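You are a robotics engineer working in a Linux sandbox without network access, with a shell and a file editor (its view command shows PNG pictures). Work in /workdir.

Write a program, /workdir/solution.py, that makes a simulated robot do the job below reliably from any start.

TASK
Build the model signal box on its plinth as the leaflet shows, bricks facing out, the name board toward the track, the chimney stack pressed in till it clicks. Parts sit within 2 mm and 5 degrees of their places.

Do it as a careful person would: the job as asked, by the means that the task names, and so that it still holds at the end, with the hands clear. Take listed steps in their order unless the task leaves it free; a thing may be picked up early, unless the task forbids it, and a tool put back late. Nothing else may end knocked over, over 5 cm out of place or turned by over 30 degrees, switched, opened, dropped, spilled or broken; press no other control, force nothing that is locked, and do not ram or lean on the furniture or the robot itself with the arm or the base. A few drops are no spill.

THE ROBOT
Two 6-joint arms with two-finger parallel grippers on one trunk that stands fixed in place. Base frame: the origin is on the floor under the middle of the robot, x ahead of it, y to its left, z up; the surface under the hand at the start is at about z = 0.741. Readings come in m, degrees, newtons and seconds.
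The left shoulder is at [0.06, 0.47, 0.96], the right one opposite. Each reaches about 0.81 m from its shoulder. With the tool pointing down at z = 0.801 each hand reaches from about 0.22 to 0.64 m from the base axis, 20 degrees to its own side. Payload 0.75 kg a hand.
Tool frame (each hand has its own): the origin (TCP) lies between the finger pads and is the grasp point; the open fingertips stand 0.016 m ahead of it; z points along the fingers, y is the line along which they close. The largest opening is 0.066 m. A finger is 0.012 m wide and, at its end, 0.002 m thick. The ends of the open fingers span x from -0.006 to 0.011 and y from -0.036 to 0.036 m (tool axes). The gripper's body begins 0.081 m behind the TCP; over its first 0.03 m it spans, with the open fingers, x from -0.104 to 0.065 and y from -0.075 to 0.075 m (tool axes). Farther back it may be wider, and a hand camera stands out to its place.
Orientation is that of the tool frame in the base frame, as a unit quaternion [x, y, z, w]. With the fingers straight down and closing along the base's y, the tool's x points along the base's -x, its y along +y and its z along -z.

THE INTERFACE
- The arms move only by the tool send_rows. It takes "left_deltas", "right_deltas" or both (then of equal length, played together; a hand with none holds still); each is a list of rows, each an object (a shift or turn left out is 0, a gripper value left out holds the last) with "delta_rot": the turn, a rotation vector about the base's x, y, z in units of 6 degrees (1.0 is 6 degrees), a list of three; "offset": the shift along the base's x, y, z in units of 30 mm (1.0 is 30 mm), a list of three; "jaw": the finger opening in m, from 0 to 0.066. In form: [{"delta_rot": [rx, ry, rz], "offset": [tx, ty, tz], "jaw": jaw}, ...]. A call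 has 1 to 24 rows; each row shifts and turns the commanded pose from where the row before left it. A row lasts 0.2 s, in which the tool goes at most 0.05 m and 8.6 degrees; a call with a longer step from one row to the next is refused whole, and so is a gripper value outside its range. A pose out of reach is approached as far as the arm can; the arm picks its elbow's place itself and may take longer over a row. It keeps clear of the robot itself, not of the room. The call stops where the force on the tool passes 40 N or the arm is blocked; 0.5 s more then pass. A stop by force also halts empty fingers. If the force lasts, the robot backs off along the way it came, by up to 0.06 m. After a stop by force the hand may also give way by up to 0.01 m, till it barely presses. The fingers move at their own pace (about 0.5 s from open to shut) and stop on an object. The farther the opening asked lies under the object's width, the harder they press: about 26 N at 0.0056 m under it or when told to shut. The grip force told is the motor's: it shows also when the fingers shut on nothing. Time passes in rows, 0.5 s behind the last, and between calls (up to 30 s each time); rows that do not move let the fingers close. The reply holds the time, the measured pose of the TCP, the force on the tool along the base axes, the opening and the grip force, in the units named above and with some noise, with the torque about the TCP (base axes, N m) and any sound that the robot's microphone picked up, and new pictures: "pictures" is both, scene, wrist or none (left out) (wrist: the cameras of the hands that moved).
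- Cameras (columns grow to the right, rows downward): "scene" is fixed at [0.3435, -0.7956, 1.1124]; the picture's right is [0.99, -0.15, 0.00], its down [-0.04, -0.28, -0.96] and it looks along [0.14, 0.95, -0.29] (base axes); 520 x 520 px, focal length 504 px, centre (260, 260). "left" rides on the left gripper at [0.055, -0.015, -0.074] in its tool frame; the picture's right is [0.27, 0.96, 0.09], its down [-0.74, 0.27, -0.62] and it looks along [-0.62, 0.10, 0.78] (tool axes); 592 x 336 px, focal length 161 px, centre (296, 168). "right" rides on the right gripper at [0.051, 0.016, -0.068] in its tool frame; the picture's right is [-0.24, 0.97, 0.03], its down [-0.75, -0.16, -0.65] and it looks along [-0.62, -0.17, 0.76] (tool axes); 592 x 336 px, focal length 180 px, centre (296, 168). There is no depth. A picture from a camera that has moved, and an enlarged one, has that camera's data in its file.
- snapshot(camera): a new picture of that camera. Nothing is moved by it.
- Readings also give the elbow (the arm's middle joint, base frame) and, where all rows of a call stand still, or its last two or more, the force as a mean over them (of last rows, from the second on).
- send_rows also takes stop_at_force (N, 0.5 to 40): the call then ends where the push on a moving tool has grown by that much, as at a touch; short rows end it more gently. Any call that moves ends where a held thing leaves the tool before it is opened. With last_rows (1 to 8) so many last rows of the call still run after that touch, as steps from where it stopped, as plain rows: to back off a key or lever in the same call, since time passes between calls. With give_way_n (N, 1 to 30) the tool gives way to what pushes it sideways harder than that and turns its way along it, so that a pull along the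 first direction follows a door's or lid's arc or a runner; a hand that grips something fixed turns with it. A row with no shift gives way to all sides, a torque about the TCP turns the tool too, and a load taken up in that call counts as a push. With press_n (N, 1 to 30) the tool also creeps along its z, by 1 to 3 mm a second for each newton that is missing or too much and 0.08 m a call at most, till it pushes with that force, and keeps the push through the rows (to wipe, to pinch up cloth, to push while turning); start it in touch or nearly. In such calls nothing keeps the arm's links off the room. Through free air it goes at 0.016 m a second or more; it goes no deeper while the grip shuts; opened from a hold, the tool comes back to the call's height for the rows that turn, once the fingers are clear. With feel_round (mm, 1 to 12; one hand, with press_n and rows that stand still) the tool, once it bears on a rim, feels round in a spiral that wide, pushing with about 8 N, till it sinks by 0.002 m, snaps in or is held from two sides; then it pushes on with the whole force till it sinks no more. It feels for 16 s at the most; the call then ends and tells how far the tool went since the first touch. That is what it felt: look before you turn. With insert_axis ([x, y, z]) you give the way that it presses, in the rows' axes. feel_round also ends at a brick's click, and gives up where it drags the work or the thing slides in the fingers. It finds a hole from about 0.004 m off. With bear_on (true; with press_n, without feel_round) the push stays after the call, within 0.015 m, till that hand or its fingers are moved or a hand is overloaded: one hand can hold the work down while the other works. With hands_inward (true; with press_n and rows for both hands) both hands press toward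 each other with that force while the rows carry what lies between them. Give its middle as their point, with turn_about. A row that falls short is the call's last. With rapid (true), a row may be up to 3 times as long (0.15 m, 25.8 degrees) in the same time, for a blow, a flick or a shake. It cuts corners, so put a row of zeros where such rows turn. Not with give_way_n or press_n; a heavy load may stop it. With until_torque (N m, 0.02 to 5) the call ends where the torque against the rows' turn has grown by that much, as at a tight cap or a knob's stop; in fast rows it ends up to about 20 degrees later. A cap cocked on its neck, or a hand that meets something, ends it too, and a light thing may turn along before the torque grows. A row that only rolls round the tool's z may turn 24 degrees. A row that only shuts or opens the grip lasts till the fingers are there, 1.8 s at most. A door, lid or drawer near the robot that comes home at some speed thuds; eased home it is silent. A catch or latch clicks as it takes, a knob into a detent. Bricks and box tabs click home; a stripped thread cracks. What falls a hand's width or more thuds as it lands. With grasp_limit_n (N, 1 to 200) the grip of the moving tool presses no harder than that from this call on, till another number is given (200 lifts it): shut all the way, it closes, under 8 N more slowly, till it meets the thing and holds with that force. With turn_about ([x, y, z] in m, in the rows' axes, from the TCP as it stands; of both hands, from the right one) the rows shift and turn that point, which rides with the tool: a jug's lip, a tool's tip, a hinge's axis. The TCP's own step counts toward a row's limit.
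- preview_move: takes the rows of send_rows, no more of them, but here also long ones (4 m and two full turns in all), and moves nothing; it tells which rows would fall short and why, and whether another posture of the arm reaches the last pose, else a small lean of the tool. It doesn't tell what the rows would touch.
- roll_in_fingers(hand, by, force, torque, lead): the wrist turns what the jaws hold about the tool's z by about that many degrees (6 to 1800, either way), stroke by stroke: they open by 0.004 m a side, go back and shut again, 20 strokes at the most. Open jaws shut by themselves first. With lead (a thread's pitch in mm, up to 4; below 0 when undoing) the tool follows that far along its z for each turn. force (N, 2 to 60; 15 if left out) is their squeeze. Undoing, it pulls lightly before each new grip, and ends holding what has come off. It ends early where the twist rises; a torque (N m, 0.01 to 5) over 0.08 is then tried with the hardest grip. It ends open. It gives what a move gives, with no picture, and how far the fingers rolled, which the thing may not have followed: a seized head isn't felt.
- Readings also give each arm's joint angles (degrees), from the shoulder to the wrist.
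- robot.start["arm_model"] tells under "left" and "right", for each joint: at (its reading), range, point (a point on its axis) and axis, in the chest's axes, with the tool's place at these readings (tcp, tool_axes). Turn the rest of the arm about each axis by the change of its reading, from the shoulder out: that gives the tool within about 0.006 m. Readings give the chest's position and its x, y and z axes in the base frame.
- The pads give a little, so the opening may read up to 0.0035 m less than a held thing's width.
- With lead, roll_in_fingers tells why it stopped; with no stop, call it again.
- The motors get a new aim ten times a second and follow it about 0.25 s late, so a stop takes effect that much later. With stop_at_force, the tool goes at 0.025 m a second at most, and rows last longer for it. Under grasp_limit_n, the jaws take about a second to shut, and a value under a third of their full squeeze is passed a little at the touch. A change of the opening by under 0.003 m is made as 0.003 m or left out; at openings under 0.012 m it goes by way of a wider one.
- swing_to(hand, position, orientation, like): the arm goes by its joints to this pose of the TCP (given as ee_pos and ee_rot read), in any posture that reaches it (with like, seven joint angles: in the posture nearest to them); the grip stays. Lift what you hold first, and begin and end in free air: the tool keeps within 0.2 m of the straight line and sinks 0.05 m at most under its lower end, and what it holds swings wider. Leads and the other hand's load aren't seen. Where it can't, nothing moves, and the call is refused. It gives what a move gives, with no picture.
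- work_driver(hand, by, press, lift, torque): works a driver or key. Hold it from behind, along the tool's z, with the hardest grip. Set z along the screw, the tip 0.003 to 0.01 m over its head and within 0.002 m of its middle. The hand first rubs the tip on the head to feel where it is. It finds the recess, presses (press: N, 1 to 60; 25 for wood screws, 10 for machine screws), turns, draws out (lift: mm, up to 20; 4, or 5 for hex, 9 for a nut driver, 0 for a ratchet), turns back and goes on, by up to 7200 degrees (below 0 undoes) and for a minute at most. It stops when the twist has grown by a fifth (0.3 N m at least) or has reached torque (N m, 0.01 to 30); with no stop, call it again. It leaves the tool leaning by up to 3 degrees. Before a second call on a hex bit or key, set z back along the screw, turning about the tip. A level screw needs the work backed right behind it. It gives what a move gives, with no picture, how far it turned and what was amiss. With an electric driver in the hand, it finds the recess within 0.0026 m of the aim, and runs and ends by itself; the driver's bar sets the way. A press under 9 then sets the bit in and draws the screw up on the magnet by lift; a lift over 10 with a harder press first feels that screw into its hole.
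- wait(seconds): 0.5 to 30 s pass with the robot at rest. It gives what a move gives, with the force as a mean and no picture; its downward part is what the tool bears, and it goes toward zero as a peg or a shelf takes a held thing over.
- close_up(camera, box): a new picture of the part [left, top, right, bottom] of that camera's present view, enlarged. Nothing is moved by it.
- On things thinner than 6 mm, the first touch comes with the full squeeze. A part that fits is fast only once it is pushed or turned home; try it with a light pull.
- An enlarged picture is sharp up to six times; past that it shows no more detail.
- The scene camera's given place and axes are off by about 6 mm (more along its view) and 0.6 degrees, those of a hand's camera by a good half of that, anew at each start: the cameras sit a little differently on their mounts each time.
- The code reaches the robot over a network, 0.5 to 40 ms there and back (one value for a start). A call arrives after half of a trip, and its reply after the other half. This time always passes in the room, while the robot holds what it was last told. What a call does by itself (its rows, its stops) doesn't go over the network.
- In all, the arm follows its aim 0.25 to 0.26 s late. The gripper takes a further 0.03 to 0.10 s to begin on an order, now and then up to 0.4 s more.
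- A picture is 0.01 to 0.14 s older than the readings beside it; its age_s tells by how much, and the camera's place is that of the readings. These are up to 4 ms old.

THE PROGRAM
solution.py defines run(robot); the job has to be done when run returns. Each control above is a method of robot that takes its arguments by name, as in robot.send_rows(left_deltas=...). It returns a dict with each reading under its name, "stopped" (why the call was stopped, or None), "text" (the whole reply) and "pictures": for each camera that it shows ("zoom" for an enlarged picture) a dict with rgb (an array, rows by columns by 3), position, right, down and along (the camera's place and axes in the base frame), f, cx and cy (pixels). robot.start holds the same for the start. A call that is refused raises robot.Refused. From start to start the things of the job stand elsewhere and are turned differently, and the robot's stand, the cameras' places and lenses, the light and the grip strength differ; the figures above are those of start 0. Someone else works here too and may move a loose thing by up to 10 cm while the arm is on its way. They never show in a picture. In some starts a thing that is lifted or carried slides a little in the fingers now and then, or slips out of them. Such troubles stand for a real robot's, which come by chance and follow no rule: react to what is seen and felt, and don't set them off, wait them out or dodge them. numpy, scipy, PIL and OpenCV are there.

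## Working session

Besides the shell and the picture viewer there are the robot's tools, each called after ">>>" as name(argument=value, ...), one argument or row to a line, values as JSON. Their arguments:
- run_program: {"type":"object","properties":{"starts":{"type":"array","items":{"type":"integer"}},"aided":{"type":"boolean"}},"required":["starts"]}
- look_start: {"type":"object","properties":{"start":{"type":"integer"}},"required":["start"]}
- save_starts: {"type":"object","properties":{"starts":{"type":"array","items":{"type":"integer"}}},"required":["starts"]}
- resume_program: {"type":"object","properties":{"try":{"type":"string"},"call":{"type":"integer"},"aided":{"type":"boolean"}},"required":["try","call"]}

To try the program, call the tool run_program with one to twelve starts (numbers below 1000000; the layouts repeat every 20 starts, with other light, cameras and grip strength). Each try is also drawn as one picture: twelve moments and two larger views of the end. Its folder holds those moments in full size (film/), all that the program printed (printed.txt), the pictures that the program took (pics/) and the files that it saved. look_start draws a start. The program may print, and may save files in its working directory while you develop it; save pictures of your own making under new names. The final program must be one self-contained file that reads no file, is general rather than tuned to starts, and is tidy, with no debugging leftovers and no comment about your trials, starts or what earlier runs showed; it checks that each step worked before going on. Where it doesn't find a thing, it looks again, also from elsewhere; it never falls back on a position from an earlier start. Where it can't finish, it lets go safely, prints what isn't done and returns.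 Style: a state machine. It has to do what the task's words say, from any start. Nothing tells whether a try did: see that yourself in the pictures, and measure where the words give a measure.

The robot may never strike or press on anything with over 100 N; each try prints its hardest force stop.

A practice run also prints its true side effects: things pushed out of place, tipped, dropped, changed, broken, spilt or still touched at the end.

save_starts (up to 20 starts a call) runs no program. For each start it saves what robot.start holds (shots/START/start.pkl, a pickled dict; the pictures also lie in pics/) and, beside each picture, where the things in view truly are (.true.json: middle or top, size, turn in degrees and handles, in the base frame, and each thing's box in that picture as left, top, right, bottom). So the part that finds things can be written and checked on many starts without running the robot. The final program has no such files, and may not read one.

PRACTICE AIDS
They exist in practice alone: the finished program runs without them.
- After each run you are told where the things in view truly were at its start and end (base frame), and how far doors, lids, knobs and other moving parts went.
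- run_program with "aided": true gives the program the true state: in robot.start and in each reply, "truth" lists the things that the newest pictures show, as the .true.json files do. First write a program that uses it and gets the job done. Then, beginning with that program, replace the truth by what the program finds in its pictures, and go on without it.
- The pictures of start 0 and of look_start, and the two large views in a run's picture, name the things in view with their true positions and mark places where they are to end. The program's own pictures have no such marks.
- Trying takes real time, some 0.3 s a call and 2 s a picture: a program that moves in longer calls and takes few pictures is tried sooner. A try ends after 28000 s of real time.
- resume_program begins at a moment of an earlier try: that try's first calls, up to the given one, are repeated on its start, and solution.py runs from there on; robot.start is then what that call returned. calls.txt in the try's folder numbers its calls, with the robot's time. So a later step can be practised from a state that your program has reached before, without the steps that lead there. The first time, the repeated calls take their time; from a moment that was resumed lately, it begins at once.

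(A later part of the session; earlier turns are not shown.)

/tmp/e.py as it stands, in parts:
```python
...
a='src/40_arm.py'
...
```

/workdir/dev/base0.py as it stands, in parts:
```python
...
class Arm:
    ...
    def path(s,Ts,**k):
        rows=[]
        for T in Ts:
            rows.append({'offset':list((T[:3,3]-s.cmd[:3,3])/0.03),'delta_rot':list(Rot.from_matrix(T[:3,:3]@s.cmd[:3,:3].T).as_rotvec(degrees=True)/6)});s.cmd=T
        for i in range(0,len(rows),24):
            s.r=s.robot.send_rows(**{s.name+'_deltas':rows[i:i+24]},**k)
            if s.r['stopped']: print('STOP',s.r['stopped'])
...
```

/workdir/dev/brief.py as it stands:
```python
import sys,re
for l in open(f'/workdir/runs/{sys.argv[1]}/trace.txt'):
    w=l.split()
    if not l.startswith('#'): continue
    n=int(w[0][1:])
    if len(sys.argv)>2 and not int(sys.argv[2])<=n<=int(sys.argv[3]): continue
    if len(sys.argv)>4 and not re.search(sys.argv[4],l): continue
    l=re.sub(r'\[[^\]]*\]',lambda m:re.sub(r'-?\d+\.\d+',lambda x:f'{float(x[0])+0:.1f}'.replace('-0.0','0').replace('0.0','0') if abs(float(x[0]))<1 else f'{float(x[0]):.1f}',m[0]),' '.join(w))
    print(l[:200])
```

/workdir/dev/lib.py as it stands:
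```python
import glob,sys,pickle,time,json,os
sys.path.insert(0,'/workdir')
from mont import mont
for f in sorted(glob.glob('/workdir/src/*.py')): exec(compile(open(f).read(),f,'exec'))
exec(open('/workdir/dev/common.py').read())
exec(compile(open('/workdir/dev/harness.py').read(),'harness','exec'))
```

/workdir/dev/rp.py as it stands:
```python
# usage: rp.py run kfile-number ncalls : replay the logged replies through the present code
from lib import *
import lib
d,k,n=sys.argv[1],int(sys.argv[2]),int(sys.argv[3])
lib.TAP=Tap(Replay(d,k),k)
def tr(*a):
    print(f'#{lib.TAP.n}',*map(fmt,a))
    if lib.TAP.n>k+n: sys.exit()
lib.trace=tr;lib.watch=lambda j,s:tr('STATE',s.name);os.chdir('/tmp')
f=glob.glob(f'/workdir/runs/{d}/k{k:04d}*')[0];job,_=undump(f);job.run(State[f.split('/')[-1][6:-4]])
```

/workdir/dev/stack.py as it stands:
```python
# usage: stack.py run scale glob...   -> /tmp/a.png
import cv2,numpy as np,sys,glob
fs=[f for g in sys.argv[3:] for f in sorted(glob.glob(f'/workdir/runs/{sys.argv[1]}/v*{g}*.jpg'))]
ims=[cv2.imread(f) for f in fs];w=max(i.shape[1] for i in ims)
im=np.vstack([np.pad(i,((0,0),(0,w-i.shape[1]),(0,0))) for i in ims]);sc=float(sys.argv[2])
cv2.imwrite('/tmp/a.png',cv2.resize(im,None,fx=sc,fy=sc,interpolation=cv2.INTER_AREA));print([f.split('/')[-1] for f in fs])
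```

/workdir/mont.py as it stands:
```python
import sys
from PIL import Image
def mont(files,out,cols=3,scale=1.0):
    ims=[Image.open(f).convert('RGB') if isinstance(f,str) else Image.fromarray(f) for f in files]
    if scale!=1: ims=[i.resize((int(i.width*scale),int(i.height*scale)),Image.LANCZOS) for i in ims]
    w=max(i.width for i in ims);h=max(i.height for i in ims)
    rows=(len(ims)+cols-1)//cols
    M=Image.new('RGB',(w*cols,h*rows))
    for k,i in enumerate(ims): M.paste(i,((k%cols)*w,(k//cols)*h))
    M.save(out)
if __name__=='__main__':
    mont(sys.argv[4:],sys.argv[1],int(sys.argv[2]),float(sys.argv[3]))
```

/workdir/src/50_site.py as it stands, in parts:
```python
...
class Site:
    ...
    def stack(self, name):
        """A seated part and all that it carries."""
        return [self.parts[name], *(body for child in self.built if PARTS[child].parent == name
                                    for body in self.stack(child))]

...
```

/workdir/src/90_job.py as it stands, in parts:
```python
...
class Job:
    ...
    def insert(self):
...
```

>>> run_program(
  starts=[0,1,3,4,5,7,8,9,10,11],
  aided=true,
)

```text
start 0: the program ran to its end; ended at 1154 s after 603 calls; force stops 0; side effects: none; picture: runs/018_start0/film.png
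truly, at the start (base frame, m): two-window wall middle [0.499, 0.246, 0.775], turned -92.0 degrees; flue wall middle [0.448, 0.242, 0.775], turned -90.0 degrees; door wall middle [0.371, 0.282, 0.775], turned -90.0 degrees; one-window wall middle [0.371, 0.202, 0.775], turned -90.0 degrees; socketed floor middle [0.55, 0.013, 0.759], turned 7.0 degrees; lever frame middle [0.606, -0.184, 0.764], turned -4.0 degrees; model stove middle [0.559, -0.237, 0.771], turned 85.0 degrees; model desk middle [0.282, -0.226, 0.753], turned -4.0 degrees; glazed cabin middle [0.33, -0.154, 0.776], turned 83.0 degrees; slate roof middle [0.446, -0.193, 0.768], turned 78.0 degrees; green stair unit middle [0.509, -0.269, 0.78], turned 114.0 degrees; brick chimney stack middle [0.553, -0.057, 0.758], turned 103.0 degrees; signal box plinth middle [0.403, 0.008, 0.782], turned -90.0 degrees; signal box kit board middle [0.446, 0.008, 0.751], turned -90.0 degrees
truly, at the end (base frame, m): two-window wall middle [0.398, 0.03, 0.789], turned -90.0 degrees; flue wall middle [0.437, 0.03, 0.789], turned 90.0 degrees; door wall middle [0.417, 0.078, 0.789], turned -180.0 degrees; one-window wall middle [0.416, -0.017, 0.789], turned 0.0 degrees; socketed floor middle [0.552, 0.001, 0.76], turned 5.0 degrees; lever frame middle [0.607, -0.184, 0.764], turned -3.0 degrees; model stove middle [0.559, -0.237, 0.771], turned 85.0 degrees; model desk middle [0.282, -0.226, 0.753], turned -4.0 degrees; glazed cabin middle [0.33, -0.154, 0.776], turned 83.0 degrees; slate roof middle [0.446, -0.193, 0.768], turned 78.0 degrees; green stair unit middle [0.509, -0.269, 0.78], turned 114.0 degrees; brick chimney stack middle [0.553, -0.057, 0.758], turned 103.0 degrees; signal box kit board middle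 [0.446, 0.008, 0.751], turned -90.0 degrees; signal box plinth middle [0.403, 0.008, 0.782], turned -90.0 degrees; signal box leaflet middle [0.788, -0.006, 0.872], turned -76.0 degrees; blue plug middle [0.516, 0.425, 0.747], turned 90.0 degrees
PICK: the fingers did not close on the floor
PICK: the fingers did not close on the floor
PICK: the fingers did not close on the floor
PICK: the fingers did not close on the floor
PICK: the fingers did not close on the floor
PICK: the fingers did not close on the floor

start 1: the program ran to its end; ended at 2149 s after 1159 calls; force stops 0; side effects: none; picture: runs/018_start1/film.png
truly, at the start (base frame, m): two-window wall middle [0.527, 0.234, 0.774], turned -80.0 degrees; flue wall middle [0.477, 0.25, 0.774], turned -90.0 degrees; door wall middle [0.404, 0.288, 0.774], turned -90.0 degrees; one-window wall middle [0.403, 0.213, 0.774], turned -90.0 degrees; socketed floor middle [0.549, -0.009, 0.759], turned -51.0 degrees; lever frame middle [0.465, -0.238, 0.768], turned 34.0 degrees; model stove middle [0.353, -0.071, 0.77], turned -116.0 degrees; model desk middle [0.356, -0.19, 0.763], turned 71.0 degrees; glazed cabin middle [0.58, -0.151, 0.775], turned -99.0 degrees; slate roof middle [0.463, -0.136, 0.767], turned -102.0 degrees; green stair unit middle [0.552, -0.234, 0.779], turned -165.0 degrees; brick chimney stack middle [0.316, 0.037, 0.747], turned -12.0 degrees; signal box plinth middle [0.433, 0.028, 0.781], turned -90.0 degrees; signal box kit board middle [0.474, 0.028, 0.75], turned -90.0 degrees; blue plug middle [0.547, 0.444, 0.747], turned 90.0 degrees
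truly, at the end (base frame, m): two-window wall middle [0.431, 0.05, 0.787], turned -90.0 degrees; flue wall middle [0.468, 0.05, 0.787], turned 90.0 degrees; door wall middle [0.449, 0.096, 0.787], turned 180.0 degrees; one-window wall middle [0.448, 0.005, 0.787], turned 0.0 degrees; socketed floor middle [0.449, 0.05, 0.812], turned -90.0 degrees; lever frame middle [0.44, 0.055, 0.83], turned -91.0 degrees; model stove middle [0.458, 0.08, 0.833], turned -90.0 degrees; model desk middle [0.458, 0.037, 0.826], turned -90.0 degrees; glazed cabin middle [0.449, 0.05, 0.837], turned -90.0 degrees; slate roof middle [0.449, 0.049, 0.871], turned -90.0 degrees; green stair unit middle [0.448, -0.023, 0.786], turned -90.0 degrees; brick chimney stack middle [0.459, 0.079, 0.897], turned 180.0 degrees
PICK: the right arm stopped: stopped in row 1 (right hand): the held thing left the tool; the commanded pose is now the measured one
clicked False

start 3: the program ran to its end; ended at 2010 s after 1065 calls; force stops 0; side effects: none; picture: runs/018_start3/film.png
truly, at the start (base frame, m): two-window wall middle [0.461, 0.147, 0.767], turned -75.0 degrees; flue wall middle [0.42, 0.14, 0.767], turned -88.0 degrees; door wall middle [0.344, 0.176, 0.767], turned -88.0 degrees; one-window wall middle [0.322, 0.092, 0.767], turned -102.0 degrees; socketed floor middle [0.511, 0.045, 0.752], turned 36.0 degrees; lever frame middle [0.297, 0.005, 0.761], turned -77.0 degrees; model stove middle [0.44, -0.364, 0.763], turned 153.0 degrees; model desk middle [0.302, -0.149, 0.756], turned -93.0 degrees; glazed cabin middle [0.561, -0.265, 0.768], turned 127.0 degrees; slate roof middle [0.393, -0.271, 0.76], turned 4.0 degrees; green stair unit middle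 [0.508, -0.324, 0.772], turned -44.0 degrees; brick chimney stack middle [0.26, -0.107, 0.74], turned -90.0 degrees; signal box plinth middle [0.385, -0.088, 0.774], turned -88.0 degrees; signal box kit board middle [0.426, -0.087, 0.743], turned -88.0 degrees; blue plug middle [0.482, 0.333, 0.74], turned 92.0 degrees; red plug middle [0.558, 0.335, 0.74], turned 92.0 degrees
truly, at the end (base frame, m): two-window wall middle [0.38, -0.065, 0.78], turned -87.0 degrees; flue wall middle [0.418, -0.062, 0.78], turned 93.0 degrees; door wall middle [0.397, -0.018, 0.78], turned -178.0 degrees; one-window wall middle [0.4, -0.11, 0.78], turned 3.0 degrees; socketed floor middle [0.398, -0.064, 0.806], turned -87.0 degrees; lever frame middle [0.389, -0.058, 0.824], turned -87.0 degrees; model stove middle [0.405, -0.032, 0.827], turned 93.0 degrees; model desk middle [0.408, -0.077, 0.82], turned 93.0 degrees; glazed cabin middle [0.398, -0.063, 0.832], turned -87.0 degrees; slate roof middle [0.399, -0.063, 0.866], turned -87.0 degrees; green stair unit middle [0.402, -0.138, 0.78], turned -87.0 degrees; brick chimney stack middle [0.407, -0.031, 0.892], turned -176.0 degrees
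clicked False

start 4: the program ran to its end; ended at 3052 s after 1807 calls; force stops 0; side effects: sb door is still touched; picture: runs/018_start4/film.png
truly, at the start (base frame, m): two-window wall middle [0.562, 0.221, 0.778], turned -93.0 degrees; flue wall middle [0.491, 0.224, 0.778], turned -93.0 degrees; door wall middle [0.416, 0.267, 0.778], turned -93.0 degrees; one-window wall middle [0.412, 0.188, 0.778], turned -93.0 degrees; socketed floor middle [0.622, 0.081, 0.762], turned -163.0 degrees; lever frame middle [0.309, -0.241, 0.768], turned -180.0 degrees; model stove middle [0.569, -0.264, 0.774], turned 176.0 degrees; model desk middle [0.304, -0.182, 0.756], turned 151.0 degrees; glazed cabin middle [0.589, -0.18, 0.779], turned -91.0 degrees; slate roof middle [0.442, -0.285, 0.771], turned 83.0 degrees; green stair unit middle [0.527, -0.288, 0.783], turned -168.0 degrees; brick chimney stack middle [0.339, 0.227, 0.757], turned 177.0 degrees; signal box plinth middle [0.436, -0.005, 0.785], turned -93.0 degrees; signal box kit board middle [0.478, -0.007, 0.754], turned -93.0 degrees
truly, at the end (base frame, m): two-window wall middle [0.542, -0.013, 0.792], turned -129.0 degrees; flue wall middle [0.572, -0.037, 0.792], turned 51.0 degrees; door wall middle [0.586, 0.001, 0.933], turned 141.0 degrees; one-window wall middle [0.526, -0.061, 0.792], turned -39.0 degrees; socketed floor middle [0.634, 0.08, 0.761], turned -151.0 degrees; lever frame middle [0.303, -0.241, 0.766], turned 177.0 degrees; model stove middle [0.57, -0.265, 0.774], turned 176.0 degrees; model desk middle [0.304, -0.182, 0.756], turned 151.0 degrees; glazed cabin middle [0.59, -0.181, 0.779], turned -91.0 degrees; slate roof middle [0.443, -0.286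, 0.771], turned 83.0 degrees; green stair unit middle [0.528, -0.288, 0.783], turned -168.0 degrees; brick chimney stack middle [0.34, 0.227, 0.757], turned 176.0 degrees; signal box plinth middle [0.533, -0.033, 0.785], turned -129.0 degrees; signal box kit board middle [0.479, -0.008, 0.754], turned -93.0 degrees; signal box leaflet middle [0.813, 0.009, 0.886], turned -106.0 degrees
CHECK: the door wall does not sit right
INSERT: the door wall does not go in
INSERT: the door wall does not go in
INSERT: the door wall does not go in
INSERT: the door wall does not go in
INSERT: the door wall can not be seated as it is held

start 5: the program ran to its end; ended at 855 s after 445 calls; force stops 0; side effects: none; picture: runs/018_start5/film.png
truly, at the start (base frame, m): two-window wall middle [0.524, 0.175, 0.782], turned -102.0 degrees; flue wall middle [0.474, 0.194, 0.782], turned -90.0 degrees; door wall middle [0.4, 0.233, 0.782], turned -90.0 degrees; one-window wall middle [0.399, 0.156, 0.782], turned -90.0 degrees; socketed floor middle [0.588, -0.007, 0.767], turned 84.0 degrees; lever frame middle [0.31, -0.018, 0.765], turned 77.0 degrees; model stove middle [0.344, -0.267, 0.778], turned 135.0 degrees; model desk middle [0.356, -0.156, 0.771], turned -13.0 degrees; glazed cabin middle [0.574, -0.234, 0.783], turned -49.0 degrees; slate roof middle [0.448, -0.256, 0.775], turned 11.0 degrees; green stair unit middle [0.544, -0.317, 0.787], turned 126.0 degrees; brick chimney stack middle [0.452, 0.235, 0.766], turned 9.0 degrees; signal box plinth middle [0.429, -0.032, 0.789], turned -90.0 degrees; signal box kit board middle [0.47, -0.032, 0.758], turned -90.0 degrees; blue plug middle [0.544, 0.384, 0.755], turned 90.0 degrees
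truly, at the end (base frame, m): two-window wall middle [0.427, -0.014, 0.795], turned -91.0 degrees; flue wall middle [0.464, -0.015, 0.795], turned 89.0 degrees; door wall middle [0.445, 0.032, 0.795], turned 179.0 degrees; one-window wall middle [0.444, -0.06, 0.795], turned -1.0 degrees; socketed floor middle [0.588, -0.007, 0.767], turned 84.0 degrees; lever frame middle [0.31, -0.018, 0.765], turned 77.0 degrees; model stove middle [0.344, -0.267, 0.778], turned 135.0 degrees; model desk middle [0.356, -0.156, 0.771], turned -13.0 degrees; glazed cabin middle [0.574, -0.234, 0.783], turned -49.0 degrees; slate roof middle [0.448, -0.256, 0.775], turned 11.0 degrees; green stair unit middle [0.544, -0.317, 0.787], turned 126.0 degrees; brick chimney stack middle [0.452, 0.235, 0.766], turned 9.0 degrees; signal box kit board middle [0.47, -0.032, 0.758], turned -90.0 degrees; signal box plinth middle [0.432, -0.035, 0.789], turned -91.0 degrees; signal box leaflet middle [0.799, 0.025, 0.89], turned -79.0 degrees
INSPECT: neither hand can take the floor

start 7: the program ran to its end; ended at 1785 s after 981 calls; force stops 0; side effects: none; picture: runs/018_start7/film.png
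truly, at the start (base frame, m): two-window wall middle [0.548, 0.179, 0.784], turned -91.0 degrees; flue wall middle [0.498, 0.177, 0.784], turned -95.0 degrees; door wall middle [0.424, 0.223, 0.784], turned -95.0 degrees; one-window wall middle [0.402, 0.143, 0.784], turned -107.0 degrees; socketed floor middle [0.565, -0.098, 0.768], turned 121.0 degrees; lever frame middle [0.306, -0.343, 0.777], turned 165.0 degrees; model stove middle [0.356, -0.268, 0.78], turned -118.0 degrees; model desk middle [0.439, -0.344, 0.772], turned -130.0 degrees; glazed cabin middle [0.562, -0.245, 0.785], turned 92.0 degrees; slate roof middle [0.439, -0.239, 0.776], turned 123.0 degrees; green stair unit middle [0.508, -0.337, 0.789], turned 6.0 degrees; brick chimney stack middle [0.652, 0.189, 0.756], turned -34.0 degrees; signal box plinth middle [0.432, -0.05, 0.791], turned -95.0 degrees; signal box kit board middle [0.474, -0.054, 0.759], turned -95.0 degrees; blue plug middle [0.582, 0.355, 0.756], turned 85.0 degrees; red plug middle [0.658, 0.348, 0.756], turned 85.0 degrees
truly, at the end (base frame, m): two-window wall middle [0.421, -0.019, 0.797], turned -94.0 degrees; flue wall middle [0.46, -0.022, 0.797], turned 86.0 degrees; door wall middle [0.443, 0.027, 0.797], turned 176.0 degrees; one-window wall middle [0.437, -0.066, 0.797], turned -4.0 degrees; socketed floor middle [0.565, -0.098, 0.768], turned 121.0 degrees; lever frame middle [0.306, -0.343, 0.777], turned 165.0 degrees; model stove middle [0.356, -0.268, 0.78], turned -118.0 degrees; model desk middle [0.439, -0.344, 0.772], turned -130.0 degrees; glazed cabin middle [0.562, -0.246, 0.785], turned 92.0 degrees; slate roof middle [0.439, -0.239, 0.776], turned 123.0 degrees; green stair unit middle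 [0.508, -0.337, 0.789], turned 6.0 degrees; brick chimney stack middle [0.652, 0.189, 0.756], turned -34.0 degrees; signal box plinth middle [0.426, -0.041, 0.791], turned -94.0 degrees; signal box kit board middle [0.475, -0.054, 0.759], turned -95.0 degrees; signal box leaflet middle [0.787, -0.057, 0.885], turned -97.0 degrees; blue plug middle [0.582, 0.355, 0.756], turned 85.0 degrees
CHECK: the door wall does not sit right
CHECK: the door wall does not sit right
CHECK: the door wall does not sit right
CHECK: the door wall does not sit right
PICK: the fingers did not close on the door wall
PICK: the fingers did not close on the door wall

start 8: the program ran to its end; ended at 1831 s after 977 calls; force stops 0; side effects: none; picture: runs/018_start8/film.png
truly, at the start (base frame, m): two-window wall middle [0.55, 0.244, 0.782], turned -86.0 degrees; flue wall middle [0.465, 0.245, 0.782], turned -88.0 degrees; door wall middle [0.389, 0.281, 0.782], turned -88.0 degrees; one-window wall middle [0.405, 0.19, 0.782], turned -83.0 degrees; socketed floor middle [0.576, 0.305, 0.767], turned -84.0 degrees; lever frame middle [0.362, 0.142, 0.776], turned -92.0 degrees; model stove middle [0.305, -0.098, 0.768], turned -164.0 degrees; model desk middle [0.596, -0.064, 0.771], turned -121.0 degrees; glazed cabin middle [0.541, 0.06, 0.783], turned 118.0 degrees; slate roof middle [0.434, -0.188, 0.775], turned -41.0 degrees; green stair unit middle [0.528, -0.235, 0.787], turned 51.0 degrees; brick chimney stack middle [0.337, -0.002, 0.766], turned 73.0 degrees; signal box plinth middle [0.429, 0.02, 0.789], turned -88.0 degrees; signal box kit board middle [0.47, 0.021, 0.758], turned -88.0 degrees; blue plug middle [0.527, 0.44, 0.755], turned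 92.0 degrees; red plug middle [0.603, 0.442, 0.755], turned 92.0 degrees
truly, at the end (base frame, m): two-window wall middle [0.424, 0.039, 0.795], turned -89.0 degrees; flue wall middle [0.462, 0.04, 0.795], turned 91.0 degrees; door wall middle [0.442, 0.085, 0.795], turned -179.0 degrees; one-window wall middle [0.444, -0.006, 0.795], turned 1.0 degrees; socketed floor middle [0.442, 0.039, 0.82], turned -89.0 degrees; lever frame middle [0.432, 0.045, 0.839], turned -89.0 degrees; model stove middle [0.449, 0.07, 0.841], turned -179.0 degrees; glazed cabin middle [0.442, 0.039, 0.846], turned -89.0 degrees; slate roof middle [0.442, 0.039, 0.88], turned -88.0 degrees; green stair unit middle [0.444, -0.034, 0.795], turned -89.0 degrees; brick chimney stack middle [0.451, 0.07, 0.906], turned -88.0 degrees
clicked False

start 9: the program ran to its end; ended at 3995 s after 2330 calls; force stops 0; side effects: sb levers is still touched; picture: runs/018_start9/film.png
truly, at the start (base frame, m): two-window wall middle [0.545, 0.225, 0.766], turned -87.0 degrees; flue wall middle [0.478, 0.222, 0.766], turned -87.0 degrees; door wall middle [0.403, 0.256, 0.766], turned -87.0 degrees; one-window wall middle [0.405, 0.198, 0.766], turned -86.0 degrees; socketed floor middle [0.584, 0.052, 0.751], turned -89.0 degrees; lever frame middle [0.358, 0.035, 0.76], turned 16.0 degrees; model stove middle [0.334, -0.07, 0.752], turned -85.0 degrees; model desk middle [0.346, -0.205, 0.745], turned -45.0 degrees; glazed cabin middle [0.607, -0.118, 0.767], turned 89.0 degrees; slate roof middle [0.514, -0.16, 0.759], turned 92.0 degrees; green stair unit middle [0.55, -0.274, 0.77], turned -44.0 degrees; brick chimney stack middle [0.357, 0.271, 0.75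], turned -110.0 degrees; signal box plinth middle [0.446, 0.0, 0.772], turned -87.0 degrees; signal box kit board middle [0.486, 0.002, 0.742], turned -87.0 degrees; blue plug middle [0.536, 0.422, 0.739], turned 93.0 degrees
truly, at the end (base frame, m): two-window wall middle [0.432, 0.023, 0.779], turned -86.0 degrees; flue wall middle [0.469, 0.024, 0.779], turned 94.0 degrees; door wall middle [0.447, 0.068, 0.779], turned -176.0 degrees; one-window wall middle [0.453, -0.021, 0.779], turned 3.0 degrees; socketed floor middle [0.45, 0.023, 0.803], turned -86.0 degrees; lever frame middle [0.441, 0.031, 0.853], turned -87.0 degrees; model stove middle [0.456, 0.054, 0.824], turned 4.0 degrees; model desk middle [0.459, 0.011, 0.817], turned -87.0 degrees; glazed cabin middle [0.607, -0.119, 0.767], turned 89.0 degrees; slate roof middle [0.513, -0.161, 0.759], turned 92.0 degrees; green stair unit middle [0.455, -0.05, 0.778], turned -86.0 degrees; brick chimney stack middle [0.352, 0.259, 0.75], turned -110.0 degrees; signal box plinth middle [0.439, 0.002, 0.772], turned -86.0 degrees; signal box kit board middle [0.486, 0.001, 0.742], turned -87.0 degrees; signal box leaflet middle [0.804, 0.015, 0.864], turned -88.0 degrees; blue plug middle [0.536, 0.422, 0.739], turned 93.0 degrees
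PICK: the fingers did not close on the floor
PICK: the fingers did not close on the floor
PICK: the fingers did not close on the floor
INSERT: the lever frame does not go in
INSERT: the lever frame does not go in
INSERT: the lever frame does not go in
INSERT: the lever frame does not go in
INSERT: the lever frame does not go in
INSERT: the lever frame does not go in

start 10: the program ran to its end; ended at 2069 s after 1102 calls; force stops 0; side effects: none; picture: runs/018_start10/film.png
truly, at the start (base frame, m): two-window wall middle [0.483, 0.114, 0.779], turned -86.0 degrees; flue wall middle [0.434, 0.108, 0.779], turned -91.0 degrees; door wall middle [0.362, 0.146, 0.779], turned -91.0 degrees; one-window wall middle [0.336, 0.061, 0.779], turned -105.0 degrees; socketed floor middle [0.508, -0.079, 0.765], turned -167.0 degrees; lever frame middle [0.368, -0.389, 0.774], turned -53.0 degrees; model stove middle [0.386, -0.371, 0.776], turned 102.0 degrees; model desk middle [0.265, -0.315, 0.759], turned 59.0 degrees; glazed cabin middle [0.539, -0.272, 0.78], turned 67.0 degrees; slate roof middle [0.376, -0.277, 0.773], turned -66.0 degrees; green stair unit middle [0.476, -0.388, 0.784], turned -42.0 degrees; brick chimney stack middle [0.591, -0.047, 0.753], turned -51.0 degrees; signal box plinth middle [0.388, -0.11, 0.786], turned -91.0 degrees; signal box kit board middle [0.428, -0.111, 0.756], turned -91.0 degrees; blue plug middle [0.505, 0.305, 0.753], turned 89.0 degrees; red plug middle [0.581, 0.304, 0.753], turned 89.0 degrees
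truly, at the end (base frame, m): two-window wall middle [0.384, -0.087, 0.792], turned -90.0 degrees; flue wall middle [0.421, -0.087, 0.792], turned 90.0 degrees; door wall middle [0.402, -0.042, 0.792], turned 180.0 degrees; one-window wall middle [0.401, -0.132, 0.792], turned 0.0 degrees; socketed floor middle [0.401, -0.087, 0.817], turned -90.0 degrees; lever frame middle [0.392, -0.082, 0.835], turned -91.0 degrees; model stove middle [0.41, -0.058, 0.837], turned -90.0 degrees; glazed cabin middle [0.401, -0.087, 0.842], turned -90.0 degrees; slate roof middle [0.4, -0.087, 0.875], turned -90.0 degrees; green stair unit middle [0.401, -0.159, 0.792], turned -90.0 degrees; brick chimney stack middle [0.41, -0.057, 0.9], turned -179.0 degrees
INSERT: it is not clear how the flue wall lies in the fingers
INSERT: the flue wall can not be seated as it is held
INSERT: the flue wall can not be seated as it is held
INSERT: the flue wall can not be seated as it is held
INSERT: the flue wall can not be seated as it is held
PICK: it is not clear how the chimney lies in the fingers
SET_DOWN: it is not clear how the chimney lies in the fingers
RECOVER: it is not clear how the chimney lies in the fingers
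clicked False

start 11: the program ran to its end; ended at 1943 s after 1057 calls; force stops 0; side effects: none; picture: runs/018_start11/film.png
truly, at the start (base frame, m): two-window wall middle [0.497, 0.103, 0.767], turned -92.0 degrees; flue wall middle [0.426, 0.092, 0.767], turned -92.0 degrees; door wall middle [0.351, 0.135, 0.767], turned -92.0 degrees; one-window wall middle [0.334, 0.066, 0.767], turned -87.0 degrees; socketed floor middle [0.536, -0.201, 0.751], turned 122.0 degrees; lever frame middle [0.543, -0.379, 0.76], turned -56.0 degrees; model stove middle [0.332, -0.252, 0.763], turned -64.0 degrees; model desk middle [0.524, -0.398, 0.755], turned -70.0 degrees; glazed cabin middle [0.505, -0.312, 0.768], turned 87.0 degrees; slate roof middle [0.391, -0.304, 0.759], turned -46.0 degrees; green stair unit middle [0.469, -0.398, 0.772], turned 119.0 degrees; brick chimney stack middle [0.289, -0.224, 0.75], turned 67.0 degrees; signal box plinth middle [0.372, -0.135, 0.774], turned -92.0 degrees; signal box kit board middle [0.414, -0.137, 0.742], turned -92.0 degrees; green t-shirt middle [0.535, -0.652, 0.764], its own corners (two of the hem, then the upper outer ends) [[0.614, -0.651, 0.734], [0.542, -0.656, 0.734], [0.49, -0.551, 0.734], [0.586, -0.731, 0.734]], the middle of its top edge [0.452, -0.626, 0.737], 20% lying open; blue plug middle [0.502, 0.277, 0.739], turned 88.0 degrees
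truly, at the end (base frame, m): two-window wall middle [0.375, -0.122, 0.78], turned -93.0 degrees; flue wall middle [0.414, -0.125, 0.78], turned 87.0 degrees; door wall middle [0.396, -0.077, 0.78], turned 177.0 degrees; one-window wall middle [0.391, -0.171, 0.78], turned -3.0 degrees; socketed floor middle [0.394, -0.124, 0.806], turned -93.0 degrees; lever frame middle [0.386, -0.117, 0.825], turned -93.0 degrees; model stove middle [0.405, -0.093, 0.827], turned 87.0 degrees; model desk middle [0.403, -0.138, 0.82], turned -93.0 degrees; glazed cabin middle [0.395, -0.124, 0.832], turned -93.0 degrees; slate roof middle [0.395, -0.124, 0.867], turned -93.0 degrees; green stair unit middle [0.39, -0.2, 0.779], turned -93.0 degrees; brick chimney stack middle [0.407, -0.093, 0.894], turned 177.0 degrees
INSERT: the right arm stopped: stopped in row 1 (right hand): the held thing left the tool; the commanded pose is now the measured one
clicked False
```

```bash
cd /workdir
for s in 1 3 8 10 11; do echo == $s; python dev/brief.py 018_start$s 900 2000 'press|PRESSED|SEATED chim|REPLY|lower -1' | cut -c1-140; done
```

```text
== 1
#951 REPLY stopped in row 1 (right hand): the held thing left the tool; the commanded pose is now the measured one {'stopped in row 1 (right
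#1127 SEATED chimney 0.71 0.46 [-0.2 0.1 2.8 0.6 -0.2 0.1]
#1135 SEATED chimney 0.75 0.53 [-0.2 -0.2 2.8 -0.6 -0.1 0.2]
#1140 lower -1.50 [1.6 -0.1 1.4 -0.1 -0.2 0.2] 5.40
#1141 REPLY None {'heard': 'snap'}
#1141 press 4 [465.7 81.7 910.5] [-8.7 7.8 4.8] []
#1142 press 8 [465.6 82.1 910.4] [-8.0 6.8 7.9] []
#1143 press 12 [465.8 81.9 910.2] [-10.4 8.0 11.9] []
#1144 press 16 [465.8 81.8 910.2] [-5.3 5.3 15.2] []
#1145 press 20 [466.1 81.8 910.1] [-0.3 1.0 19.4] []
#1146 press 24 [466.2 81.7 910.1] [0 0.6 21.7] []
#1147 press 28 [466.0 81.9 910.0] [-9.7 6.2 22.1] []
#1148 press 32 [466.0 81.9 909.8] [-15.9 12.3 22.9] []
#1155 SEATED chimney 0.75 0.48 [0 -0.1 1.6 -0.3 0.1 0]
#1155 PRESSED False True
== 3
#1032 SEATED chimney 0.83 0.45 [-0.2 -0.1 3.0 0.5 -0.1 1.1]
#1041 SEATED chimney 0.78 0.41 [-0.3 -0.1 2.9 0.1 0.2 0.8]
#1046 lower -1.50 [0.2 0.7 1.8 0 0.2 -0.3] 1.60
#1047 press 4 [400.8 -29.2 909.1] [12.0 14.0 3.2] []
#1048 press 8 [400.2 -29.8 908.9] [12.4 12.0 4.7] []
#1049 REPLY None {'heard': 'snap'}
#1049 press 12 [400.7 -30.2 908.3] [-0.8 0.5 0.8] []
#1050 press 16 [400.3 -30.5 908.1] [-3.3 -3.5 4.0] []
#1051 press 20 [400.5 -30.4 908.0] [-3.4 -3.1 6.5] []
#1052 press 24 [400.2 -30.6 908.0] [-5.0 -4.8 8.8] []
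#1053 press 28 [400.4 -30.3 907.9] [-3.6 -4.0 11.3] []
#1054 press 32 [400.7 -30.1 907.8] [1.0 1.8 16.8] []
#1061 SEATED chimney 0.72 0.46 [0 0 1.6 0 -0.4 0.8]
#1061 PRESSED False True
== 8
#941 SEATED chimney 0.78 0.46 [0.3 0.2 2.7 -0.2 -0.2 -0.3]
#953 SEATED chimney 0.72 0.50 [0.3 0.1 2.8 0.2 0.1 0.6]
#958 lower -1.50 [0.2 -0.5 1.3 -0.2 0 0.1] 1.50
#959 REPLY None {'heard': 'snap'}
#959 press 4 [449.4 69.5 924.6] [0.5 -1.1 6.5] []
#960 press 8 [449.4 69.9 924.3] [-4.7 4.7 8.0] []
#961 press 12 [449.7 69.9 924.2] [-8.1 7.2 10.3] []
#962 press 16 [449.8 69.7 924.2] [-2.5 4.2 15.2] []
#963 press 20 [449.9 69.6 924.3] [0.5 -0.4 19.5] []
#964 press 24 [450.4 69.3 924.2] [2.4 -2.4 22.9] []
#965 press 28 [450.3 69.2 924.2] [-1.9 2.3 24.4] []
#966 press 32 [450.6 68.9 924.2] [-13.3 12.4 23.2] []
#973 SEATED chimney 0.76 0.49 [0.1 0.4 1.6 1.5 -0.4 0.3]
#973 PRESSED False True
== 10
#1070 SEATED chimney 0.78 0.56 [0.4 0.1 2.9 0.9 -1.4 1.1]
#1078 SEATED chimney 0.72 0.45 [0.1 -0.1 2.7 0.2 -0.1 0.6]
#1083 lower -1.50 [1.0 0.4 1.8 0.3 -0.2 0.1] 6.10
#1084 REPLY None {'heard': 'snap'}
#1084 press 4 [405.9 -59.0 916.9] [3.3 3.0 7.8] []
#1085 press 8 [406.1 -59.0 916.6] [-3.0 -3.3 9.3] []
#1086 press 12 [406.0 -58.9 916.6] [-2.5 -3.6 12.3] []
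#1087 press 16 [406.3 -58.7 916.5] [2.2 0.9 16.2] []
#1088 press 20 [406.5 -58.4 916.5] [0.8 -0.1 18.0] []
#1089 press 24 [406.6 -58.2 916.4] [-2.3 -4.0 20.1] []
#1090 press 28 [406.6 -58.2 916.5] [-4.7 -5.4 22.0] []
#1091 press 32 [406.5 -58.1 916.4] [-1.3 -1.6 26.1] []
#1098 SEATED chimney 0.71 0.50 [0.2 0.1 1.6 0.2 -1.1 0.9]
#1098 PRESSED False True
== 11
#911 REPLY stopped in row 1 (right hand): the held thing left the tool; the commanded pose is now the measured one {'stopped in row 1 (right
#1023 SEATED chimney 0.77 0.45 [0.2 0.5 2.9 0.6 -0.5 0.2]
#1033 SEATED chimney 0.75 0.51 [0 -0.3 2.9 -1.2 -0.1 0.1]
#1038 lower -1.50 [-0.3 1.2 0.5 0 -0.1 0.1] 3.40
#1039 press 4 [405.3 -90.9 910.1] [-9.0 -10.8 2.9] []
#1040 REPLY None {'heard': 'snap'}
#1040 press 8 [405.1 -90.9 909.2] [-0.9 -1.2 7.9] []
#1041 press 12 [405.2 -91.0 909.1] [-0.7 -0.3 8.8] []
#1042 press 16 [405.7 -90.7 908.9] [-3.0 -2.9 12.8] []
#1043 press 20 [405.9 -90.5 908.8] [-8.0 -8.4 15.0] []
#1044 press 24 [405.8 -90.6 908.8] [-6.7 -7.1 16.4] []
#1045 press 28 [405.8 -90.5 908.8] [-7.9 -8.5 18.9] []
#1046 press 32 [405.9 -90.4 908.7] [-9.0 -10.7 20.8] []
#1053 SEATED chimney 0.74 0.53 [0.1 -0.1 1.6 -0.2 -0.4 0.2]
#1053 PRESSED False True
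```

```bash
cd /workdir && python dev/brief.py 018_start0 470 545 '=====|closed|lower (6|0)|refine|inspect' | cut -c1-120;  python dev/brief.py 018_start9 440 700 '=====|closed|lower (0)|grip vs' | cut -c1-120; for s in 1 3 8 10 11; do python dev/brief.py 018_start$s 400 1100 '===== (floor|roof)|closed [45][0-9]|lower 0|grip vs' | grep -A3 ===== | cut -c1-80 | tr '\n' ' '; echo; done;  ls runs/018_start0/v0[45]*refine* | tail -8
```

```text
#470 closed 43.50 47.75 26.40
#482 inspect floor 0.80 0.96 tilt 0
#482 ===== floor left 8.46 relay lean 19.20 [-13.4 0 9.5]
#488 refine floor 0.88 0.83 [-0.3 -0.1 -0.1 -0.1 0.3 -0.1]
#491 refine floor 0.84 0.81 [-0.1 0.3 -0.3 0 0 0]
#494 lower 6 [-0.7 0.4 -0.5 0.2 0.3 -0.1] 4.10
#495 lower 0 [0 0.7 -1.2 0.3 0.1 0.3] 4.30
#496 closed 43.70 47.75 26.30
#508 inspect floor 0.80 0.95 tilt 0
#508 ===== floor left 8.68 relay lean 25.43 [2.3 0 9.7]
#514 refine floor 0.93 0.81 [-0.2 -0.2 -0.1 0 0.1 -0.1]
#517 refine floor 0.83 0.82 [-0.1 0.6 -0.3 0.1 0 0]
#520 lower 6 [1.0 -1.6 2.3 -0.3 -0.4 -0.2] 4.10
#521 lower 0 [0.7 -2.4 2.6 -0.6 -0.3 0.1] 4.30
#522 closed 43.00 47.75 25.90
#534 inspect floor 0.79 0.94 tilt 0
#534 ===== floor left 8.96 relay lean 25.42 [2.3 0 9.7]
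#540 refine floor 0.91 0.79 [-0.1 -0.2 -0.4 -0.1 0.2 -0.1]
#543 refine floor 0.84 0.82 [-0.2 0.4 0 0.1 0 0]
#450 lower 0 [1.4 -1.2 5.3 -0.3 0 -0.2] 8.30
#451 closed 40.80 44.73 32.40
#463 ===== floor left 9.17 relay lean 25.39 [-12.4 0 9.7]
#476 lower 0 [2.4 -0.5 5.7 -0.3 -0.6 0.4] 7.80
#477 closed 41.30 44.73 32.10
#489 ===== floor left 9.30 relay lean 32.11 [-12.0 0 10.0]
#502 lower 0 [0.4 -0.4 5.2 -0.1 0.1 0.3] 9.30
#503 closed 40.50 44.73 33.10
#515 ===== floor left 8.62 relay lean 30.52 [-12.0 0 7.0]
#528 lower 0 [1.9 -0.9 5.0 -0.3 -0.2 0.2] 8.10
#529 closed 44.30 44.73 33.20
#533 grip vs plan [-3.1 2.2 3.2 -0.2 -0.8 -0.2]
#540 lower 0 [0 -0.2 -0.4 0.1 -0.2 0] 4.70
#553 ===== floor left 2.41 lean 14.97 [-12.9 0 3.6]
#566 lower 0 [1.3 -0.5 3.4 -0.3 -0.2 0.2] 8.50
#567 closed 44.00 44.73 33.80
#571 grip vs plan [-1.1 -0.7 2.4 0.9 -0.4 -2.1]
#613 ===== stairs right 1.67 lean 6.98 [-2.6 0 14.6]
#624 lower 0 [1.1 0.6 1.7 0.1 0 0] 3.90
#625 closed 13.80 14.91 32.90
#629 grip vs plan [0.3 0 1.0 -0.1 -0.3 1.0]
#676 ===== desk right 1.93 lean 14.99 [-1.0 0 12.0]
#687 lower 0 [1.0 0.5 0 0.3 -0.1 0] 4.60
#688 closed 10.00 11.18 33.00
#692 grip vs plan [0.2 0 1.4 0.7 0 0.3]
#470 ===== floor left 9.68 relay lean 30.62 [-12.2 0 5.5] #483 lower 0 [0.5 -0.8 1.3 -0.1 -0.2 0.1] 3.10 #484 closed 44.50 45.32 24.10 #488 grip vs plan [-1.6 -0.3 0.6 0.1 -0.4 0.6] -- #506 ===== floor left 1.81 lean 15.00 [-13.1 0 3.7] #516 lower 0 [1.1 0.2 1.4 0 -0.3 0] 4.20 #517 closed 44.30 45.32 24.30 #521 grip vs plan [-1.2 0 1.3 -0.1 -0.1 0.2] -- #938 ===== roof right 3.02 lean 30.06 [-2.0 0 4.1] #948 lower 0 [0.6 0.5 1.4 -0.1 -0.1 0.1] 5.30 #949 closed 52.10 52.87 23.50 #961 ===== roof right 3.00 lean 30.07 [-2.0 0 4.1] #971 lower 0 [0.3 0 1.3 0.1 0 -0.2] 7.40 #972 closed 52.10 52.87 24.20 #976 grip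 vs plan [-1.2 -1.1 0.9 0.1 0 -0.3] 
#478 ===== floor left 6.98 relay lean 9.67 [-13.7 0 5.2] #491 lower 0 [-0.5 0.3 0.6 0.1 -0.1 0.1] 5.60 #492 closed 45.20 46.21 32.70 #496 grip vs plan [-1.3 3.4 -0.8 0.4 0.2 3.6] -- #516 ===== floor left 2.46 lean 14.96 [-12.9 0 1.9] #529 lower 0 [0.5 0.8 0.4 0 0.1 0.1] 5.90 #530 closed 45.20 46.21 32.30 #534 grip vs plan [-1.1 -0.8 0.8 0.7 -0.1 1.8] -- #926 ===== roof right 0.80 lean 7.44 [-0.8 0 1.8] #937 lower 0 [-0.2 -0.8 -0.6 -0.3 0.1 0.2] 3.60 #938 closed 52.80 53.91 33.00 #942 grip vs plan [-0.1 0.1 -0.9 -0.6 -0.1 0.1] 
#470 ===== floor left 1.57 lean 7.49 [-13.4 0 1.6] #480 lower 0 [0 -0.8 0.3 0 0.1 -0.1] 3.30 #481 closed 44.50 45.55 32.50 #485 grip vs plan [-1.5 0 -0.3 -0.2 -0.3 0] -- #843 ===== roof right 2.25 lean 22.29 [11.9 0 2.0] #853 lower 0 [0.2 0 0.6 0 -0.1 -0.2] 3.90 #854 closed 52.40 53.14 33.30 #858 grip vs plan [-0.6 0.1 -0.6 -0.1 -0.1 -0.4] 
#530 ===== floor right 1.87 lean 15.15 [-1.0 0 3.5] #542 lower 0 [-0.8 -0.8 -0.7 -0.3 0 0] 3.80 #543 closed 43.50 44.46 24.50 #547 grip vs plan [1.0 0 -0.4 0.3 0.1 0.1] -- #908 ===== roof right 1.18 lean 0.19 [0 0 3.4] #919 lower 0 [0.3 0.4 -0.1 0.1 0 -0.1] 3.10 #920 closed 51.20 51.87 25.00 #924 grip vs plan [-0.1 0 -0.7 0 0.2 0.1] 
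#505 ===== floor right 1.44 lean 0.07 [0 0 1.8] #516 lower 0 [-0.3 0.2 -0.2 -0.2 0.1 0] 4.20 #517 closed 45.90 46.99 25.60 #521 grip vs plan [-0.4 0.9 -0.3 -0.2 -0.2 0.2] -- #895 ===== roof right 0.79 lean 7.44 [-0.8 0 1.9] #905 lower 0 [0.3 1.2 0.8 0 0.1 -0.1] 4.80 #906 closed 53.90 54.82 26.50 #910 grip vs plan [0.9 1.1 6.4 1.0 2.0 -0.2] #920 ===== roof right 0.78 lean 7.44 [-0.8 0 1.9] #930 lower 0 [-1.7 0.5 -0.3 0 0.4 0] 4.50 #931 closed 53.90 54.82 26.00 #935 grip vs plan [1.9 0.9 4.5 0.3 1.1 0] 
runs/018_start0/v0514_refine.jpg
runs/018_start0/v0517_refine.jpg
runs/018_start0/v0540_refine.jpg
runs/018_start0/v0543_refine.jpg
runs/018_start0/v0566_refine.jpg
runs/018_start0/v0569_refine.jpg
runs/018_start0/v0592_refine.jpg
runs/018_start0/v0595_refine.jpg
```

```bash
cd /workdir && for s in 0 1 3 4 5 7 8 9 10 11; do echo -n "$s: "; grep -h "fingers 0\|scene" runs/018_start$s/trace.txt | cut -c1-22| tr '\n' ' '; grep -h sight runs/018_start$s/trace.txt | awk '{printf "%s ",substr($3,3)}'; echo; done; python - <<'E'
import glob,sys
sys.path.insert(0,'/workdir')
from mont import mont
fs=[f for s in (0,4,7,9,10,11) for f in sorted(glob.glob(f'runs/018_start{s}/v*fingers.jpg'))]
mont(fs,'/tmp/a.png',4,0.55)
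E
```

```text
0: #6 fingers 0.82 #47 fingers 0.93 #89 scene 0.72 [-9.79  95 92 94 89 95 93 93 94 92 97 97 94 89 88 87 88 89 90 86 90 87 93 96 96 
1: #6 fingers 0.90 #47 fingers 0.59 #89 scene 0.72 [-0.75  96 93 88 95 90 93 94 96 94 88 94 93 67 91 92 88 89 92 89 92 95 92 94 95 
3: #7 fingers 0.45 #50 fingers 0.93 #94 scene 0.75 [9.67 - 92 95 94 93 90 95 96 90 95 93 90 94 94 96 94 93 90 90 87 90 90 95 93 95 
4: #6 fingers 0.89 #49 fingers 0.90 #91 scene 0.75 [-7.06  73 94 89 93 90 90 97 94 84 69 66 87 63 66 87 86 85 87 87 87 86 91 94 94 
5: #5 fingers 0.95 #48 fingers 0.77 #91 scene 0.77 [-20.41 93 94 89 94 89 93 91 95 90 94 94 94 94 87 69 85 86 87 87 87 94 96 93 95 
7: #6 fingers 0.88 #50 fingers 0.58 #93 scene 0.84 [3.99 1 84 96 95 91 95 72 91 95 89 95 95 90 90 86 91 85 83 77 81 62 87 93 92 90 
8: #6 fingers 0.93 #49 fingers 0.97 #91 scene 0.73 [-9.01  92 88 87 92 94 90 89 87 89 96 93 93 90 92 89 89 91 92 91 90 95 94 95 91 
9: #5 fingers 0.58 #46 fingers 0.85 #88 scene 0.74 [-0.33  94 91 92 96 96 94 86 92 90 95 95 87 68 91 90 87 88 90 86 90 91 91 92 93 
10: #7 fingers 0.88 #49 fingers 0.83 #93 scene 0.90 [1.86 - 88 92 95 90 89 92 92 81 96 90 89 90 95 91 91 87 88 87 89 94 88 94 91 93 
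11: #7 fingers 0.91 #50 fingers 0.65 #94 scene 0.71 [-1.68  96 94 93 94 88 86 92 96 83 95 86 95 96 91 90 93 92 88 87 93 86 86 96 93 
```

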